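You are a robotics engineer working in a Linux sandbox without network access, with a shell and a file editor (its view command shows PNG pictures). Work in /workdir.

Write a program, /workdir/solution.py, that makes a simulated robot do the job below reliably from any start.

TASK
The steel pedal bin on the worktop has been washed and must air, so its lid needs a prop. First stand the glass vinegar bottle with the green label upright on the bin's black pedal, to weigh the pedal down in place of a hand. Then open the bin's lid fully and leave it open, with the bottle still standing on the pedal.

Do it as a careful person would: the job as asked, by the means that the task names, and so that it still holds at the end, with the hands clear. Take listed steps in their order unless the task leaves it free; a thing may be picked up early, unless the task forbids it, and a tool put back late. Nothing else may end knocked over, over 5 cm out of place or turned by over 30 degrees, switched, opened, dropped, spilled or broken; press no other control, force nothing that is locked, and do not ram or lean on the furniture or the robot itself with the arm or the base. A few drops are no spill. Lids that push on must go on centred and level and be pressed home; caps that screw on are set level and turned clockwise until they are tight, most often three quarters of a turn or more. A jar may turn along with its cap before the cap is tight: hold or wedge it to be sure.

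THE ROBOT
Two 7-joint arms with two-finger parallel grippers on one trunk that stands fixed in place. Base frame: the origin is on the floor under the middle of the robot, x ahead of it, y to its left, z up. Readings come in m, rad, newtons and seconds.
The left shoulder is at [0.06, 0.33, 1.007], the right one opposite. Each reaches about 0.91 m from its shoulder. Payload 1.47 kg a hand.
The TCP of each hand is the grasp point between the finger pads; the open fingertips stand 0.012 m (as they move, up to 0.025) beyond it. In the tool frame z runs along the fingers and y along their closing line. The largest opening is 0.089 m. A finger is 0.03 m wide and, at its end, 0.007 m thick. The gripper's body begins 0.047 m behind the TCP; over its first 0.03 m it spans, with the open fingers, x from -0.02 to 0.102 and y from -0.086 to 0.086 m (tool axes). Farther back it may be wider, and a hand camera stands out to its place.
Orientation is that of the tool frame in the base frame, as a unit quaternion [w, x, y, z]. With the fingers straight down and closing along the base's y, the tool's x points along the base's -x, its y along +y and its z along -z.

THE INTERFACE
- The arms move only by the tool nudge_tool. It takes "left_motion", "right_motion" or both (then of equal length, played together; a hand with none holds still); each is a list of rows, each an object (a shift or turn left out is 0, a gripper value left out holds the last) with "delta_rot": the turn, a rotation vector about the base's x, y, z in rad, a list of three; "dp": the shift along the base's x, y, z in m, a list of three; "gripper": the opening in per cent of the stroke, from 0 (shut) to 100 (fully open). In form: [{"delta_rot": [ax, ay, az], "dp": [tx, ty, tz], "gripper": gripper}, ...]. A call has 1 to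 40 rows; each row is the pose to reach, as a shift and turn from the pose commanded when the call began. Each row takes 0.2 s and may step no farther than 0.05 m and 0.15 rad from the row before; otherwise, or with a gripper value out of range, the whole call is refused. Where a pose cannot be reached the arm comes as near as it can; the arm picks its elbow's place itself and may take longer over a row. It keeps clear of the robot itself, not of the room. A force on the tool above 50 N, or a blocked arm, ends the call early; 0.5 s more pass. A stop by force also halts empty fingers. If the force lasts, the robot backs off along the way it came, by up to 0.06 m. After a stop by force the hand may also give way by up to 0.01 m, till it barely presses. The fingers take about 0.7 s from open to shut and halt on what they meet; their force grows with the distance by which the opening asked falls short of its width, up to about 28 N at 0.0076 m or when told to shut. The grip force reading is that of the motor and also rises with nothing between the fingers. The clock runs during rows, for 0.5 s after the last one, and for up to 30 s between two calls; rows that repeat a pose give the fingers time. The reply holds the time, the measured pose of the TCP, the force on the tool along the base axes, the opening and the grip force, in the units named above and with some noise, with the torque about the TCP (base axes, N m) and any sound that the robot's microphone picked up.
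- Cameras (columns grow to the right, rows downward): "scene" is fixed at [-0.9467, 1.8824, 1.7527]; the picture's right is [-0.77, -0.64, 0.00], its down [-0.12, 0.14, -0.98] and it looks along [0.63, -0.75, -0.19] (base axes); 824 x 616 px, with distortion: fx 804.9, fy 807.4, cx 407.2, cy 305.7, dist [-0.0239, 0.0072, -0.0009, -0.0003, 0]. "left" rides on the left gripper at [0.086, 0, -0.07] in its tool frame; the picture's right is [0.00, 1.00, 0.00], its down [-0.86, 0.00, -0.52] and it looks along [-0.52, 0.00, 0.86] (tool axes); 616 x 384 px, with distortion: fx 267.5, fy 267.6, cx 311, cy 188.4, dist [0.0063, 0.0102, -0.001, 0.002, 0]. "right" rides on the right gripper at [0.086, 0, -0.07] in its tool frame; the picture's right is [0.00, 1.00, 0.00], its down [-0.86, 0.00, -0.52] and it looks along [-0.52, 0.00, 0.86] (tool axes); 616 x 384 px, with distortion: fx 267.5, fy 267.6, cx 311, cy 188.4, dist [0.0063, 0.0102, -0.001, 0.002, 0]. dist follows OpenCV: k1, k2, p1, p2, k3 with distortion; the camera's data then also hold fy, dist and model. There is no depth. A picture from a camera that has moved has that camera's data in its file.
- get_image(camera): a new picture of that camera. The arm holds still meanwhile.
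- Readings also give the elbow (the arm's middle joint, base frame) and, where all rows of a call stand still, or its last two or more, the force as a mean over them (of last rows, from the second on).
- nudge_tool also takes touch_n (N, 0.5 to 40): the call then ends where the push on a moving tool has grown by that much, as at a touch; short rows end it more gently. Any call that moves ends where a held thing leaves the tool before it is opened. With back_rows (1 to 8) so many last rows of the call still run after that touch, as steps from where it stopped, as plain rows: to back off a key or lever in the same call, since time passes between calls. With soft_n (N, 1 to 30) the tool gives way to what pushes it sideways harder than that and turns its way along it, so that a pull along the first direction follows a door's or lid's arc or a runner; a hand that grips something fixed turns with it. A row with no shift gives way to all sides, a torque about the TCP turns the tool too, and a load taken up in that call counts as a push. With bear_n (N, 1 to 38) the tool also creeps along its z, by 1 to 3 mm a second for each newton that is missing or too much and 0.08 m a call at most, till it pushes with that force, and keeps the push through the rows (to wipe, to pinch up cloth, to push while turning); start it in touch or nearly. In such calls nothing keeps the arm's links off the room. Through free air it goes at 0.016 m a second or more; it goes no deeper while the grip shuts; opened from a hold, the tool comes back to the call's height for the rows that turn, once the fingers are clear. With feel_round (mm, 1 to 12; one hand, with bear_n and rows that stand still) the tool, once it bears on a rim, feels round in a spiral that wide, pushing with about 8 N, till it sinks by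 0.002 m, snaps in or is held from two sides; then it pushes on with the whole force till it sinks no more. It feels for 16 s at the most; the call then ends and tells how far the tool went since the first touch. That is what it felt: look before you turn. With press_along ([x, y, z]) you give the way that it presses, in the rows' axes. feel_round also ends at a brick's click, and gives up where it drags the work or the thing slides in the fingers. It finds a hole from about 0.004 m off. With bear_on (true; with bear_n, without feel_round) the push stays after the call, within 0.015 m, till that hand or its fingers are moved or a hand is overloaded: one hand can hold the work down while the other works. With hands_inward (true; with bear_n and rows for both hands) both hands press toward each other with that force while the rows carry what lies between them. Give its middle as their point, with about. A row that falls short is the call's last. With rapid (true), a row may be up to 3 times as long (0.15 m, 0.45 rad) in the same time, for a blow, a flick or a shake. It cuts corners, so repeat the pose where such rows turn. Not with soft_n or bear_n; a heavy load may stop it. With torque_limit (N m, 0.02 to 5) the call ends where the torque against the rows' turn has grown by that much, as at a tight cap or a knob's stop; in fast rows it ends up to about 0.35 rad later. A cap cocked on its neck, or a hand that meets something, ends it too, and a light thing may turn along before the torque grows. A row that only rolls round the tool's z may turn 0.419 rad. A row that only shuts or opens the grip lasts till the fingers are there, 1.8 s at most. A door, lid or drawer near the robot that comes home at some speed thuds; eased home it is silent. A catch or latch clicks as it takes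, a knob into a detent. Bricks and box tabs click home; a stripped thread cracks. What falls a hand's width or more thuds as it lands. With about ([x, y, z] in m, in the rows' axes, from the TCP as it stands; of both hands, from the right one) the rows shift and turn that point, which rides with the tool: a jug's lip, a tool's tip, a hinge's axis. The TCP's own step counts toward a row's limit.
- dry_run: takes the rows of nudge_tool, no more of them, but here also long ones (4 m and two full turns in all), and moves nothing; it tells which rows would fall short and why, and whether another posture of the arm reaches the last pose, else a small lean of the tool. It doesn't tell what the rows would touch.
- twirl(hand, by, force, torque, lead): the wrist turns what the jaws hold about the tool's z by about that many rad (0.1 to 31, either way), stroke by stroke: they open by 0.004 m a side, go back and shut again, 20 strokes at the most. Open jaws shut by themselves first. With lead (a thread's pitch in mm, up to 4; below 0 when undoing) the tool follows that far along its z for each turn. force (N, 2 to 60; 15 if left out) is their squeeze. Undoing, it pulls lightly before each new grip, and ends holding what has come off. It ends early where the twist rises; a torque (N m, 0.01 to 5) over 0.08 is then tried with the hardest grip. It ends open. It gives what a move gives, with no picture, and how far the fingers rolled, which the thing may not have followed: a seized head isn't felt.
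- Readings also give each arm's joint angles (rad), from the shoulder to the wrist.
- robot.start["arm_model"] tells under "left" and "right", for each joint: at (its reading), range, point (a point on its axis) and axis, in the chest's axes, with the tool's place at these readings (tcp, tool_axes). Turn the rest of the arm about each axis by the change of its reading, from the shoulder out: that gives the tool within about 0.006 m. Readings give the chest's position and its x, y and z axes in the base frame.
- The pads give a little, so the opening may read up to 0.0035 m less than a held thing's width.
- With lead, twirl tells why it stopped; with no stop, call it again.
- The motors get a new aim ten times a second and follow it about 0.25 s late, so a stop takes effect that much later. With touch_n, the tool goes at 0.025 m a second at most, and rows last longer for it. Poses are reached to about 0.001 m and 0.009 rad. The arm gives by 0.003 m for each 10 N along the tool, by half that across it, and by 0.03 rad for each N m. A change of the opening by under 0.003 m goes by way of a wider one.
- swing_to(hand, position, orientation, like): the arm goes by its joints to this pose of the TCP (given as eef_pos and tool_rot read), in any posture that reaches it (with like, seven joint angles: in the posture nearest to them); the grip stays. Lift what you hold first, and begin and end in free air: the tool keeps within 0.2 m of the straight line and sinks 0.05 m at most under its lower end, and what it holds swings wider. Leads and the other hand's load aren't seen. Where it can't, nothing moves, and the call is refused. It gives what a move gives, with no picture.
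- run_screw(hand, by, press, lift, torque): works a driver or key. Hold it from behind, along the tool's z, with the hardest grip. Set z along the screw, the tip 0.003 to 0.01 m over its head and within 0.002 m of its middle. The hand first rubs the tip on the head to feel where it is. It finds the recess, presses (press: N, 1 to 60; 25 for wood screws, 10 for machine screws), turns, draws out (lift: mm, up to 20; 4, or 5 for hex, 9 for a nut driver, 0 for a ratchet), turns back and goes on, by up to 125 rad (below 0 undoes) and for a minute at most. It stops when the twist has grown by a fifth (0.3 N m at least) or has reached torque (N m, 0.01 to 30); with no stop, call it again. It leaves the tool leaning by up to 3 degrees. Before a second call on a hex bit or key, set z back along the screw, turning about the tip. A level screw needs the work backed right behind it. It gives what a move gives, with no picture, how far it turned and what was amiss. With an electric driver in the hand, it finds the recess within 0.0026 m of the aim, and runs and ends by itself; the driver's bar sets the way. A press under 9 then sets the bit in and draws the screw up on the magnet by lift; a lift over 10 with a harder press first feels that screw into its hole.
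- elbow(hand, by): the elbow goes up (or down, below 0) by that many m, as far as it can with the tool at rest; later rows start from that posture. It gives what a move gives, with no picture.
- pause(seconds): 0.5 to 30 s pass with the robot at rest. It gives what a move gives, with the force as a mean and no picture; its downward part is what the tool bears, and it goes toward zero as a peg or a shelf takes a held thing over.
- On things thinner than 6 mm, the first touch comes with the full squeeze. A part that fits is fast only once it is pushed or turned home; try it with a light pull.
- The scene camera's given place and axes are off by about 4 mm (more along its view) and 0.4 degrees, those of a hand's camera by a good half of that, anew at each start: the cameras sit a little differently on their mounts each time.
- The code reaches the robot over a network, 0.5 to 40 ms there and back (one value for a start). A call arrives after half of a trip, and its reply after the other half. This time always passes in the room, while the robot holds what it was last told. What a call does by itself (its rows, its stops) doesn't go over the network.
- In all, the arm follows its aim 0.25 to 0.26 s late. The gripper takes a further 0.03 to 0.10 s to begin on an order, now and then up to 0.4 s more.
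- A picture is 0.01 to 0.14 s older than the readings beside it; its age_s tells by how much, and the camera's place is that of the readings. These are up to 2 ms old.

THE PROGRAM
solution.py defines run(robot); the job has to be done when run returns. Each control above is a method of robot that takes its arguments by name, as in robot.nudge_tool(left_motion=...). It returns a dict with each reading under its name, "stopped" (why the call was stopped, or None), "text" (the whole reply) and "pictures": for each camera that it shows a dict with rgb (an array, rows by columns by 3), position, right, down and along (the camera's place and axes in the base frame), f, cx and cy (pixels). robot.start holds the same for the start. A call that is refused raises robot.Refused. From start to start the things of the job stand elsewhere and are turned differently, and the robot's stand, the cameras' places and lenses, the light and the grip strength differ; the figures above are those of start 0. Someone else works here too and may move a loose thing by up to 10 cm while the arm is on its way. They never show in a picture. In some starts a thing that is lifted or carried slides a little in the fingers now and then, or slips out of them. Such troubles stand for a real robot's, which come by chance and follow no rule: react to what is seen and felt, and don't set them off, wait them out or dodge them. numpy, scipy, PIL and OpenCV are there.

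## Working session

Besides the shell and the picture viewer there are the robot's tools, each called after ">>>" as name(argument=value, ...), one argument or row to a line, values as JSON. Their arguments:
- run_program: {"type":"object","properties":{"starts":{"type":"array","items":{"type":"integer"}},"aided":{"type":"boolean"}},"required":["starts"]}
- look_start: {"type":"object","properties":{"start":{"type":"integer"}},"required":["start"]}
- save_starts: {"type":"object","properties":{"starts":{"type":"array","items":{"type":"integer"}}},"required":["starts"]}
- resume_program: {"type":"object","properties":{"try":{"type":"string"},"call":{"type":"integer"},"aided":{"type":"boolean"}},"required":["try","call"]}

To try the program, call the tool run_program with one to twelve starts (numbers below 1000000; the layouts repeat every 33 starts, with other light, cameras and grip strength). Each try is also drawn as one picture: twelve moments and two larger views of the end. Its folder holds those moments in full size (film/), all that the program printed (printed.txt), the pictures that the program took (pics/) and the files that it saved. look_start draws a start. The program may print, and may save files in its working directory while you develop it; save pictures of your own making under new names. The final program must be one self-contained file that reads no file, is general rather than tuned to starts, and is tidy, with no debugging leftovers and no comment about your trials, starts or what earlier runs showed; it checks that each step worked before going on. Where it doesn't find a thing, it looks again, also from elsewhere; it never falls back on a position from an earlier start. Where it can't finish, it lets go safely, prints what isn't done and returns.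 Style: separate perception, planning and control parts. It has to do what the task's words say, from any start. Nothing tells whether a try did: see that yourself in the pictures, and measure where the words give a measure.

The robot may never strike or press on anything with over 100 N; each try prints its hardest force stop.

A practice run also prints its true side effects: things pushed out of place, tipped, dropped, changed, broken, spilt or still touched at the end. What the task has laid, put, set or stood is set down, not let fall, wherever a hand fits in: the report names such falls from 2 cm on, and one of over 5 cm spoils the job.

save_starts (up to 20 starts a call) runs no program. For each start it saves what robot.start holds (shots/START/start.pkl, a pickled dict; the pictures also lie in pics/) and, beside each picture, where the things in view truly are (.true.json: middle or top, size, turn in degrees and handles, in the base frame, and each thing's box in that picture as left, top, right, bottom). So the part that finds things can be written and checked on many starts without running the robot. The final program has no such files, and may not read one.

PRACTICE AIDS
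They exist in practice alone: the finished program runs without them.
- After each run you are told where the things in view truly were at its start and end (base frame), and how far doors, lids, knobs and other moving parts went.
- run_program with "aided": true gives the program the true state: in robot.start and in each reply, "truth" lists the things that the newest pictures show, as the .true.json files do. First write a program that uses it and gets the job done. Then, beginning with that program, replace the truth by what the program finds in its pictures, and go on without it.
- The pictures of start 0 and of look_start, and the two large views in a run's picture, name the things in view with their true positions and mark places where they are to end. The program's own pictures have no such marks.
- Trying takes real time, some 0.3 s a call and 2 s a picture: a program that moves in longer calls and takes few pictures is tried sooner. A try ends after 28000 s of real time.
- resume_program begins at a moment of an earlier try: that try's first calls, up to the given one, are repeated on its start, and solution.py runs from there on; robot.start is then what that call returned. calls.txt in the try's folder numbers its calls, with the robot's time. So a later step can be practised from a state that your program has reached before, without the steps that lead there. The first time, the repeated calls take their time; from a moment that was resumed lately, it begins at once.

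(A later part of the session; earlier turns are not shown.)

>>> run_program(
  starts=[33,34,35,36,37,38,39,40,41,42],
  aided=true,
)

```text
start 33: the program ran to its end; ended at 175 s after 55 calls; force stops 0; side effects: none; picture: runs/019_start33/film.png
truly, at the start (base frame, m): condiment bottle middle [0.488, 0.315, 1.03], turned -80.0 degrees; pedal middle [0.44, 0.5, 0.953], turned to -0.0 degrees (shut 0.0, open 6.0); pedal bin lid middle [0.589, 0.5, 1.277], turned to -0.0 degrees (shut 0.0, open 94.0); lid middle [0.488, 0.315, 1.141], turned -80.0 degrees; pedal bin middle [0.59, 0.5, 1.086], turned -90.0 degrees
truly, at the end (base frame, m): condiment bottle middle [0.425, 0.483, 1.046], turned -103.0 degrees; pedal middle [0.441, 0.5, 0.925], turned to 6.5 degrees (shut 0.0, open 6.0); pedal bin lid middle [0.738, 0.5, 1.388], turned to 94.0 degrees (shut 0.0, open 94.0); lid middle [0.412, 0.483, 1.156], turned -103.0 degrees
truly, parts that move: pedal turns from 0 (shut) to 6 (open) degrees: -0 at the start, -0 to 6.5 on the way, 6.5 at the end; pedal bin lid turns from 0 (shut) to 94 (open) degrees: -0 at the start, -0 to 94 on the way, 94 at the end; middle drawer slides from 0 (shut) to 380 (open) mm: 0 at the start, 0 to 0 on the way, 0 at the end; plate cupboard door turns from 0 (shut) to 92 (open) degrees: 0 at the start, 0 to 0 on the way, 0 at the end
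FAULT ('bottle', -0.03, 0.07)
Looking again: the cap was not where it had been seen, or the bin had moved.
Done: the bottle stands on the pedal and the lid is fully open.
55 calls; cpu 47 B [0.165 0.017 0.132] tilt 7 cap [0.178 0.017 0.242] bin [0.59 0.5 ] lid 94.0

start 34: the program ran to its end; ended at 199 s after 64 calls; force stops 0; side effects: none; picture: runs/019_start34/film.png
truly, at the start (base frame, m): condiment bottle middle [0.286, -1.113, 1.03], turned -77.0 degrees; pedal middle [0.29, -0.75, 0.953], turned to -0.0 degrees (shut 0.0, open 6.0); pedal bin lid middle [0.439, -0.75, 1.277], turned to -0.0 degrees (shut 0.0, open 94.0); fried fish piece middle [0.415, 0.296, 0.94], turned -90.0 degrees; fried fish piece middle [0.448, 0.322, 0.943], turned -90.0 degrees; fried fish piece middle [0.441, 0.263, 0.944], turned -90.0 degrees; fried fish piece middle [0.451, 0.371, 0.941], turned -90.0 degrees; frying pan middle [0.457, 0.202, 0.978], turned -116.0 degrees; fried fish piece middle [0.494, 0.321, 0.941], turned -90.0 degrees; fried fish piece middle [0.496, 0.385, 0.946], turned -90.0 degrees; fried fish piece middle [0.474, 0.227, 0.94], turned -90.0 degrees; fried fish piece middle [0.508, 0.269, 0.942], turned -90.0 degrees; fried fish piece middle [0.53, 0.332, 0.942], turned -90.0 degrees; fried fish piece middle [0.513, 0.223, 0.945], turned -90.0 degrees; fried fish piece middle [0.548, 0.376, 0.942], turned -90.0 degrees; fried fish piece middle [0.571, 0.31, 0.942], turned -90.0 degrees
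truly, at the end (base frame, m): condiment bottle middle [0.274, -0.762, 1.046], turned -20.0 degrees; pedal middle [0.291, -0.75, 0.925], turned to 6.5 degrees (shut 0.0, open 6.0); pedal bin lid middle [0.588, -0.75, 1.388], turned to 94.0 degrees (shut 0.0, open 94.0); lid middle [0.262, -0.762, 1.156], turned -20.0 degrees; fried fish piece middle [0.415, 0.296, 0.94], turned -90.0 degrees; fried fish piece middle [0.448, 0.322, 0.943], turned -90.0 degrees; fried fish piece middle [0.441, 0.263, 0.944], turned -90.0 degrees; fried fish piece middle [0.451, 0.371, 0.941], turned -90.0 degrees; frying pan middle [0.457, 0.202, 0.978], turned -116.0 degrees; fried fish piece middle [0.494, 0.321, 0.941], turned -90.0 degrees; fried fish piece middle [0.496, 0.385, 0.946], turned -90.0 degrees; fried fish piece middle [0.474, 0.227, 0.94], turned -90.0 degrees; fried fish piece middle [0.508, 0.269, 0.942], turned -90.0 degrees; fried fish piece middle [0.53, 0.332, 0.942], turned -90.0 degrees; fried fish piece middle [0.513, 0.223, 0.945], turned -90.0 degrees; fried fish piece middle [0.548, 0.376, 0.942], turned -90.0 degrees
truly, parts that move: pedal turns from 0 (shut) to 6 (open) degrees: -0 at the start, -0 to 6.5 on the way, 6.5 at the end; pedal bin lid turns from 0 (shut) to 94 (open) degrees: -0 at the start, -0 to 94 on the way, 94 at the end
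FAULT ('bin', -0.06, -0.05)
Looking again: the cap was not where it had been seen, or the bin had moved.
Done: the bottle stands on the pedal and the lid is fully open.
64 calls; cpu 49 B [0.166 0.012 0.132] tilt 7 cap [0.178 0.012 0.242] bin [ 0.44 -0.75] lid 94.0

start 35: the program ran to its end; ended at 163 s after 51 calls; force stops 0; side effects: none; picture: runs/019_start35/film.png
truly, at the start (base frame, m): condiment bottle middle [0.03, -0.583, 1.03], turned -93.0 degrees; pedal middle [0.45, -0.59, 0.953], turned to -0.0 degrees (shut 0.0, open 6.0); pedal bin lid middle [0.45, -0.739, 1.277], turned to -0.0 degrees (shut 0.0, open 94.0); lid middle [0.03, -0.583, 1.141], turned -93.0 degrees; skimmer middle [0.1, -0.84, 0.923], turned 178.0 degrees; raw fish steak middle [0.087, -0.978, 0.931], turned -61.0 degrees; raw fish steak middle [0.15, -0.979, 0.93], turned -108.0 degrees; ramekin middle [-0.05, -0.97, 0.937], turned 180.0 degrees; raw fish steak middle [0.213, -0.977, 0.933], turned -155.0 degrees; fish tray middle [0.15, -1.01, 0.928], turned 180.0 degrees; raw fish steak middle [0.086, -1.04, 0.93], turned 80.0 degrees; raw fish steak middle [0.152, -1.043, 0.932], turned 33.0 degrees; pedal bin middle [0.45, -0.74, 1.086], turned -180.0 degrees
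truly, at the end (base frame, m): condiment bottle middle [0.433, -0.576, 1.046], turned -90.0 degrees; pedal middle [0.45, -0.591, 0.925], turned to 6.5 degrees (shut 0.0, open 6.0); pedal bin lid middle [0.45, -0.888, 1.388], turned to 94.0 degrees (shut 0.0, open 94.0); lid middle [0.433, -0.563, 1.156], turned -90.0 degrees
truly, parts that move: pedal turns from 0 (shut) to 6 (open) degrees: -0 at the start, -0 to 6.5 on the way, 6.5 at the end; pedal bin lid turns from 0 (shut) to 94 (open) degrees: -0 at the start, -0 to 94 on the way, 94 at the end; middle drawer slides from 0 (shut) to 380 (open) mm: 0 at the start, 0 to 0 on the way, 0 at the end; plate cupboard door turns from 0 (shut) to 92 (open) degrees: 0 at the start, 0 to 0 on the way, 0 at the end
FAULT ('high', 0.006)
Done: the bottle stands on the pedal and the lid is fully open.
51 calls; cpu 29 B [0.164 0.017 0.132] tilt 7 cap [0.177 0.017 0.242] bin [ 0.45 -0.74] lid 94.0

start 36: the program ran to its end; ended at 212 s after 79 calls; force stops 0; side effects: none; picture: runs/019_start36/film.png
truly, at the start (base frame, m): condiment bottle middle [0.825, 0.21, 1.03], turned 88.0 degrees; pedal middle [0.523, 0.382, 0.953], turned to -0.0 degrees (shut 0.0, open 6.0); pedal bin lid middle [0.629, 0.487, 1.277], turned to -0.0 degrees (shut 0.0, open 94.0); pedal bin middle [0.629, 0.488, 1.086], turned -45.0 degrees
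truly, at the end (base frame, m): condiment bottle middle [0.524, 0.36, 1.046], turned 110.0 degrees; pedal middle [0.524, 0.383, 0.925], turned to 6.5 degrees (shut 0.0, open 6.0); pedal bin lid middle [0.734, 0.593, 1.388], turned to 94.0 degrees (shut 0.0, open 94.0); lid middle [0.515, 0.351, 1.156], turned 110.0 degrees
truly, parts that move: pedal turns from 0 (shut) to 6 (open) degrees: -0 at the start, -0 to 6.5 on the way, 6.5 at the end; pedal bin lid turns from 0 (shut) to 94 (open) degrees: -0 at the start, -0 to 94 on the way, 94 at the end; middle drawer slides from 0 (shut) to 380 (open) mm: 0 at the start, 0 to 0 on the way, 0 at the end; plate cupboard door turns from 0 (shut) to 92 (open) degrees: 0 at the start, 0 to 0 on the way, 0 at the end
FAULT ('high', 0.011)
Looking again: the bottle has slid in the fingers.
Done: the bottle stands on the pedal and the lid is fully open.
79 calls; cpu 45 B [0.1652 0.0156 0.132 ] tilt 7 cap [0.1779 0.0156 0.242 ] bin [0.63  0.488] lid 94.0

start 37: the program crashed; ended at 47 s after 17 calls; force stops 0; side effects: vinegar bottle/cap is still touched; picture: runs/019_start37/film.png
truly, at the start (base frame, m): condiment bottle middle [0.698, 0.245, 1.03], turned 51.0 degrees; pedal middle [0.382, 0.453, 0.953], turned to -0.0 degrees (shut 0.0, open 6.0); pedal bin lid middle [0.487, 0.558, 1.277], turned to -0.0 degrees (shut 0.0, open 94.0); pedal bin middle [0.488, 0.559, 1.086], turned -45.0 degrees; lid middle [0.698, 0.245, 1.141], turned 51.0 degrees
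truly, at the end (base frame, m): condiment bottle middle [0.701, 0.243, 1.048], turned 51.0 degrees; pedal middle [0.382, 0.453, 0.953], turned to -0.0 degrees (shut 0.0, open 6.0); pedal bin lid middle [0.487, 0.558, 1.277], turned to -0.0 degrees (shut 0.0, open 94.0); lid middle [0.702, 0.242, 1.159], turned 51.0 degrees; skimmer middle [0.806, 0.382, 0.923], turned -47.0 degrees; raw fish steak middle [0.913, 0.47, 0.931], turned 74.0 degrees; middle drawer middle [0.736, 0.292, 0.772], slid to 0.0 (shut 0.0, open 0.38); raw fish steak middle [0.869, 0.515, 0.93], turned 27.0 degrees; ramekin middle [1.004, 0.368, 0.937], turned -45.0 degrees; raw fish steak middle [0.823, 0.559, 0.933], turned -20.0 degrees; pedal bin middle [0.488, 0.559, 1.086], turned -45.0 degrees; fish tray middle [0.891, 0.537, 0.928], turned -45.0 degrees; raw fish steak middle [0.958, 0.513, 0.93], turned -145.0 degrees; raw fish steak middle [0.913, 0.562, 0.932], turned 168.0 degrees
truly, parts that move: pedal turns from 0 (shut) to 6 (open) degrees: -0 at the start, -0 to -0 on the way, -0 at the end; pedal bin lid turns from 0 (shut) to 94 (open) degrees: -0 at the start, -0 to -0 on the way, -0 at the end; middle drawer slides from 0 (shut) to 380 (open) mm: 0 at the start, 0 to 0 on the way, 0 at the end
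17 calls; cpu 21 B [0.0726 0.3741 0.134 ] tilt 1 cap [0.0726 0.3755 0.245 ] bin [0.488 0.559] lid -0.0
Traceback (most recent call last):
  File "solution.py", line 1692, in run
    _run2(robot)
    ~~~~~^^^^^^^
  File "solution.py", line 1631, in run
    try: _run(SPY)
         ~~~~^^^^^
  File "solution.py", line 1572, in run
    job.weigh_pedal()
    ~~~~~~~~~~~~~~~^^
  File "solution.py", line 1485, in weigh_pedal
    self.bring(carry)
    ~~~~~~~~~~^^^^^^^
  File "solution.py", line 1438, in bring
    hold.carry(carry.transfer(self.bin, start), touch_n=5.0)
    ~~~~~~~~~~^^^^^^^^^^^^^^^^^^^^^^^^^^^^^^^^^^^^^^^^^^^^^^
  File "solution.py", line 1228, in carry
    stopped = self.arm.follow(path[1:], **options)
  File "solution.py", line 1161, in follow
    stopped = self.nudge(rows + rows[-1:] * 3, **limits)
  File "solution.py", line 1640, in <lambda>
    old=getattr(cls,name);setattr(cls,name,lambda self,*a,**k:f(old,self,*a,**k))
                                                              ~^^^^^^^^^^^^^^^^^
  File "solution.py", line 1656, in _
    _.__dict__.setdefault('n',0);CNT[0]+=1
    ^^^^^^^^^^
AttributeError: 'NoneType' object has no attribute '__dict__'. Did you mean: '__dir__'?

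start 38: the program crashed; ended at 47 s after 16 calls; force stops 0; side effects: vinegar bottle/cap is still touched; picture: runs/019_start38/film.png
truly, at the start (base frame, m): condiment bottle middle [0.834, 0.141, 1.03], turned -85.0 degrees; pedal middle [0.523, 0.382, 0.953], turned to -0.0 degrees (shut 0.0, open 6.0); pedal bin lid middle [0.629, 0.487, 1.277], turned to -0.0 degrees (shut 0.0, open 94.0); pedal bin middle [0.629, 0.488, 1.086], turned -45.0 degrees
truly, at the end (base frame, m): condiment bottle middle [0.833, 0.142, 1.048], turned -85.0 degrees; pedal middle [0.523, 0.382, 0.953], turned to -0.0 degrees (shut 0.0, open 6.0); pedal bin lid middle [0.629, 0.487, 1.277], turned to -0.0 degrees (shut 0.0, open 94.0); lid middle [0.833, 0.142, 1.159], turned -85.0 degrees; skimmer middle [0.948, 0.311, 0.923], turned -47.0 degrees; middle drawer middle [0.877, 0.221, 0.772], slid to 0.0 (shut 0.0, open 0.38); raw fish steak middle [1.054, 0.4, 0.931], turned 74.0 degrees; ramekin middle [1.146, 0.297, 0.937], turned -45.0 degrees; raw fish steak middle [1.011, 0.444, 0.93], turned 27.0 degrees; raw fish steak middle [0.965, 0.488, 0.933], turned -20.0 degrees; pedal bin middle [0.629, 0.488, 1.086], turned -45.0 degrees; fish tray middle [1.032, 0.467, 0.928], turned -45.0 degrees
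truly, parts that move: pedal turns from 0 (shut) to 6 (open) degrees: -0 at the start, -0 to -0 on the way, -0 at the end; pedal bin lid turns from 0 (shut) to 94 (open) degrees: -0 at the start, -0 to -0 on the way, -0 at the end; middle drawer slides from 0 (shut) to 380 (open) mm: 0 at the start, 0 to 0 on the way, 0 at the end
16 calls; cpu 23 B [0.1009 0.3882 0.134 ] tilt 0 cap [0.1009 0.3882 0.245 ] bin [0.63  0.488] lid -0.0
Traceback (most recent call last):
  File "solution.py", line 1692, in run
    _run2(robot)
    ~~~~~^^^^^^^
  File "solution.py", line 1631, in run
    try: _run(SPY)
         ~~~~^^^^^
  File "solution.py", line 1572, in run
    job.weigh_pedal()
    ~~~~~~~~~~~~~~~^^
  File "solution.py", line 1485, in weigh_pedal
    self.bring(carry)
    ~~~~~~~~~~^^^^^^^
  File "solution.py", line 1438, in bring
    hold.carry(carry.transfer(self.bin, start), touch_n=5.0)
    ~~~~~~~~~~^^^^^^^^^^^^^^^^^^^^^^^^^^^^^^^^^^^^^^^^^^^^^^
  File "solution.py", line 1228, in carry
    stopped = self.arm.follow(path[1:], **options)
  File "solution.py", line 1161, in follow
    stopped = self.nudge(rows + rows[-1:] * 3, **limits)
  File "solution.py", line 1640, in <lambda>
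    old=getattr(cls,name);setattr(cls,name,lambda self,*a,**k:f(old,self,*a,**k))
                                                              ~^^^^^^^^^^^^^^^^^
  File "solution.py", line 1656, in _
    _.__dict__.setdefault('n',0);CNT[0]+=1
    ^^^^^^^^^^
AttributeError: 'NoneType' object has no attribute '__dict__'. Did you mean: '__dir__'?

start 39: the program ran to its end; ended at 217 s after 77 calls; force stops 0; side effects: none; picture: runs/019_start39/film.png
truly, at the start (base frame, m): condiment bottle middle [0.791, 0.507, 1.03], turned -7.0 degrees; pedal middle [0.4, 0.54, 0.953], turned to -0.0 degrees (shut 0.0, open 6.0); pedal bin lid middle [0.4, 0.689, 1.277], turned to -0.0 degrees (shut 0.0, open 94.0); pedal bin middle [0.4, 0.69, 1.086], turned 0.0 degrees
truly, at the end (base frame, m): condiment bottle middle [0.419, 0.526, 1.046], turned 22.0 degrees; pedal middle [0.401, 0.542, 0.925], turned to 6.5 degrees (shut 0.0, open 6.0); pedal bin lid middle [0.4, 0.839, 1.388], turned to 94.0 degrees (shut 0.0, open 94.0); lid middle [0.419, 0.514, 1.156], turned 22.0 degrees
truly, parts that move: pedal turns from 0 (shut) to 6 (open) degrees: -0 at the start, -0 to 6.5 on the way, 6.5 at the end; pedal bin lid turns from 0 (shut) to 94 (open) degrees: -0 at the start, -0 to 94 on the way, 94 at the end; middle drawer slides from 0 (shut) to 380 (open) mm: 0 at the start, 0 to 0 on the way, 0 at the end; plate cupboard door turns from 0 (shut) to 92 (open) degrees: 0 at the start, 0 to 0 on the way, 0 at the end
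FAULT ('redo',)
Done: the bottle stands on the pedal and the lid is fully open.
77 calls; cpu 47 B [0.165 0.019 0.132] tilt 7 cap [0.177 0.019 0.242] bin [0.4   0.691] lid 94.0

start 40: the program ran to its end; ended at 245 s after 74 calls; force stops 0; side effects: none; picture: runs/019_start40/film.png
truly, at the start (base frame, m): condiment bottle middle [0.823, -0.175, 1.03], turned -95.0 degrees; pedal middle [0.523, 0.099, 0.953], turned to -0.0 degrees (shut 0.0, open 6.0); pedal bin lid middle [0.629, 0.204, 1.277], turned to -0.0 degrees (shut 0.0, open 94.0); fork middle [0.509, 0.474, 0.925], turned 123.0 degrees; pedal bin middle [0.629, 0.205, 1.086], turned -45.0 degrees
truly, at the end (base frame, m): condiment bottle middle [0.529, 0.074, 1.046], turned -74.0 degrees; pedal middle [0.524, 0.1, 0.925], turned to 6.5 degrees (shut 0.0, open 6.0); pedal bin lid middle [0.734, 0.31, 1.388], turned to 94.0 degrees (shut 0.0, open 94.0); lid middle [0.52, 0.065, 1.156], turned -74.0 degrees
truly, parts that move: pedal turns from 0 (shut) to 6 (open) degrees: -0 at the start, -0 to 6.5 on the way, 6.5 at the end; pedal bin lid turns from 0 (shut) to 94 (open) degrees: -0 at the start, -0 to 94 on the way, 94 at the end; plate cupboard door turns from 0 (shut) to 92 (open) degrees: 0 at the start, 0 to 0 on the way, 0 at the end
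FAULT ('tab', 0.02)
Done: the bottle stands on the pedal and the lid is fully open.
74 calls; cpu 42 B [0.1638 0.0212 0.132 ] tilt 7 cap [0.1765 0.0212 0.242 ] bin [0.63  0.205] lid 94.0

start 41: the program ran to its end; ended at 170 s after 56 calls; force stops 0; side effects: none; picture: runs/019_start41/film.png
truly, at the start (base frame, m): condiment bottle middle [0.722, 0.149, 1.03], turned -152.0 degrees; pedal middle [0.453, 0.382, 0.953], turned to -0.0 degrees (shut 0.0, open 6.0); pedal bin lid middle [0.558, 0.487, 1.277], turned to -0.0 degrees (shut 0.0, open 94.0); pedal bin middle [0.559, 0.488, 1.086], turned -45.0 degrees; lid middle [0.722, 0.149, 1.141], turned -152.0 degrees
truly, at the end (base frame, m): condiment bottle middle [0.453, 0.36, 1.046], turned -109.0 degrees; pedal middle [0.453, 0.383, 0.925], turned to 6.5 degrees (shut 0.0, open 6.0); pedal bin lid middle [0.663, 0.593, 1.388], turned to 94.0 degrees (shut 0.0, open 94.0); lid middle [0.444, 0.352, 1.156], turned -109.0 degrees
truly, parts that move: pedal turns from 0 (shut) to 6 (open) degrees: -0 at the start, -0 to 6.5 on the way, 6.5 at the end; pedal bin lid turns from 0 (shut) to 94 (open) degrees: -0 at the start, -0 to 94 on the way, 94 at the end; middle drawer slides from 0 (shut) to 380 (open) mm: 0 at the start, 0 to 0 on the way, 0 at the end; plate cupboard door turns from 0 (shut) to 92 (open) degrees: 0 at the start, 0 to 0 on the way, 0 at the end
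FAULT ('nopush',)
Done: the bottle stands on the pedal and the lid is fully open.
56 calls; cpu 34 B [0.1652 0.0156 0.132 ] tilt 7 cap [0.1772 0.0148 0.242 ] bin [0.559 0.488] lid 94.0

start 42: the program ran to its end; ended at 214 s after 74 calls; force stops 0; side effects: none; picture: runs/019_start42/film.png
truly, at the start (base frame, m): condiment bottle middle [0.653, 0.446, 1.03], turned -159.0 degrees; pedal middle [0.453, 0.523, 0.953], turned to -0.0 degrees (shut 0.0, open 6.0); pedal bin lid middle [0.558, 0.629, 1.277], turned to -0.0 degrees (shut 0.0, open 94.0); lid middle [0.653, 0.446, 1.141], turned -159.0 degrees; pedal bin middle [0.559, 0.629, 1.086], turned -45.0 degrees
truly, at the end (base frame, m): condiment bottle middle [0.456, 0.5, 1.046], turned -161.0 degrees; pedal middle [0.454, 0.524, 0.925], turned to 6.5 degrees (shut 0.0, open 6.0); pedal bin lid middle [0.663, 0.734, 1.388], turned to 94.0 degrees (shut 0.0, open 94.0); lid middle [0.447, 0.491, 1.156], turned -161.0 degrees
truly, parts that move: pedal turns from 0 (shut) to 6 (open) degrees: -0 at the start, -0 to 6.5 on the way, 6.5 at the end; pedal bin lid turns from 0 (shut) to 94 (open) degrees: -0 at the start, -0 to 94 on the way, 94 at the end; middle drawer slides from 0 (shut) to 380 (open) mm: 0 at the start, 0 to 0 on the way, 0 at the end; plate cupboard door turns from 0 (shut) to 92 (open) degrees: 0 at the start, 0 to 0 on the way, 0 at the end
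FAULT ('stage',)
Done: the bottle stands on the pedal and the lid is fully open.
74 calls; cpu 50 B [0.1645 0.0191 0.132 ] tilt 7 cap [0.1772 0.0191 0.242 ] bin [0.559 0.63 ] lid 94.0
```

```bash
cd /workdir; ls dev; cat dev/build.sh dev/fault.sh; cat dev/p9_fault.py; wc -l dev/p*.py
```

```text
build.sh
camlib.py
carve.py
carve2.py
data.py
e1.py
e2.py
e3.py
e4.py
e5.py
e6.py
e7.py
fake.py
fault.sh
iktest.py
lg.sh
mg.sh
old_p1.py
old_p2.py
old_p3.py
p0_head.py
p1_perception.py
p1_truth.py
p2_planning.py
p3_control.py
p9_fault.py
p9_log.py
par.sh
plantest.py
pp.sh
sheet.py
sp.py
stats.py
t_all.py
t_cal.py
t_fit.py
t_glob.py
t_held.py
t_held2.py
t_track.py
two.sh
xlib.py
zero.py
#!/bin/bash
cd /workdir
case $1 in
 truth) cat dev/p0_head.py dev/p1_truth.py dev/p2_planning.py dev/p3_control.py dev/p9_log.py > solution.py;;
 log) cat dev/p0_head.py dev/p1_perception.py dev/p2_planning.py dev/p3_control.py dev/p9_log.py > solution.py;;
 final) cat dev/p0_head.py dev/p1_perception.py dev/p2_planning.py dev/p3_control.py > solution.py;;
esac
python3 -c "import ast;ast.parse(open('solution.py').read())"
#!/bin/bash
# fault.sh "{start:(fault,args)}"
cd /workdir; dev/build.sh log; cat dev/p9_fault.py >> solution.py
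python3 - "$1" >> solution.py <<'P'
import sys,json
print('FAULTS=',{round(json.load(open('shots/%d/pics/000_scene.json'%n))['position'][0],3):f for n,f in eval(sys.argv[1]).items()})
P
tail -1 solution.py

FAULT=[None];USED=set()
def once(name):
    if FAULT[0] and FAULT[0][0]==name and name not in USED:
        USED.add(name);print('FAULT',FAULT[0]);print('FAULT',FAULT[0],file=SPY.f);return FAULT[0][1:]
def wrap_method(cls,name):
    def deco(f):
        old=getattr(cls,name);setattr(cls,name,lambda self,*a,**k:f(old,self,*a,**k))
    return deco
@wrap_method(Job,'survey')
def _(old,self,views):
    old(self,views)
    if (a:=once('bottle')): self.bottle=self.bottle+self.bin.axes@[*a,0]
    if (a:=once('bin')): self.bin=replace(self.bin,foot=self.bin.to_base([*a,0]))
@wrap_method(Job,'pick')
def _(old,self,arm,carry):
    old(self,arm,carry)
    if (a:=once('high')): arm.grip(.045);arm.shift(a[0]*UP,3);arm.grip(0)
    if (a:=once('bin2')): self.bin=replace(self.bin,foot=self.bin.to_base([*a,0]))
@wrap_method(Arm,'nudge')
def _(old,self,rows,**k):
    st=_stack();f=FAULT[0]
    if f and f[0]=='weak' and k.get('touch_n')==5.0 and 'weak' not in USED:
        _.__dict__.setdefault('n',0);CNT[0]+=1
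        if CNT[0]==f[1]:
            once('weak');i=int(f[2]*len(rows));rows=[dict(r) for r in rows]
            rows[i]['gripper']=100*(self.width-f[3])/STROKE
            if i+f[4]<len(rows): rows[i+f[4]]['gripper']=0
    return old(self,rows,**k)
CNT=[0]
@wrap_method(Job,'stands_at_wall')
def _(old,self,*a):
    r=old(self,*a);return False if once('redo') is not None else r
@wrap_method(Job,'get_under_tab')
def _(old,self,arm,opening):
    r=old(self,arm,opening)
    if (a:=once('tab')): self.bin=replace(self.bin,foot=self.bin.to_base([a[0],0,0]));arm.reach(opening.under_tab(self.bin))
    return r
@wrap_method(Job,'push_lid')
def _(old,self,arm,opening):
    if once('nopush') is not None:
        arm.follow(opening.pushing(self.bin, LID_RELEASED - 0.05, LID_RELEASED - 0.05, 1), stride=0.012);arm.follow([opening.withdrawn(self.bin)])
    else: old(self,arm,opening)
_be=bin_evidence
def bin_evidence(views,places):
    s=_be(views,places)
    if (a:=once('place')): s=s+s.max()*1.1*np.exp(-np.sum((places-places[s.argmax()]-[*a,0])**2,1)/.03**2)
    return s
_co=carry_options
def carry_options(b,foot,sh,to_pedal):
    o=_co(b,foot,sh,to_pedal)
    if FAULT[0] and FAULT[0][0]=='stage' and 'stage' not in USED:
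        if to_pedal: return [Option(x.settings,[(p+[0,0,3],R) for p,R in x.poses]) for x in o[:2]]
        CNT[0]+=1
        if CNT[0]==2: once('stage')
    return o
_run2=run
def run(robot):
    FAULT[0]=FAULTS.get(round(float(robot.start['pictures']['scene']['position'][0]),3))
    _run2(robot)
  120 dev/p0_head.py
  454 dev/p1_perception.py
   18 dev/p1_truth.py
  478 dev/p2_planning.py
  526 dev/p3_control.py
   60 dev/p9_fault.py
   54 dev/p9_log.py
   53 dev/plantest.py
 1763 total
```

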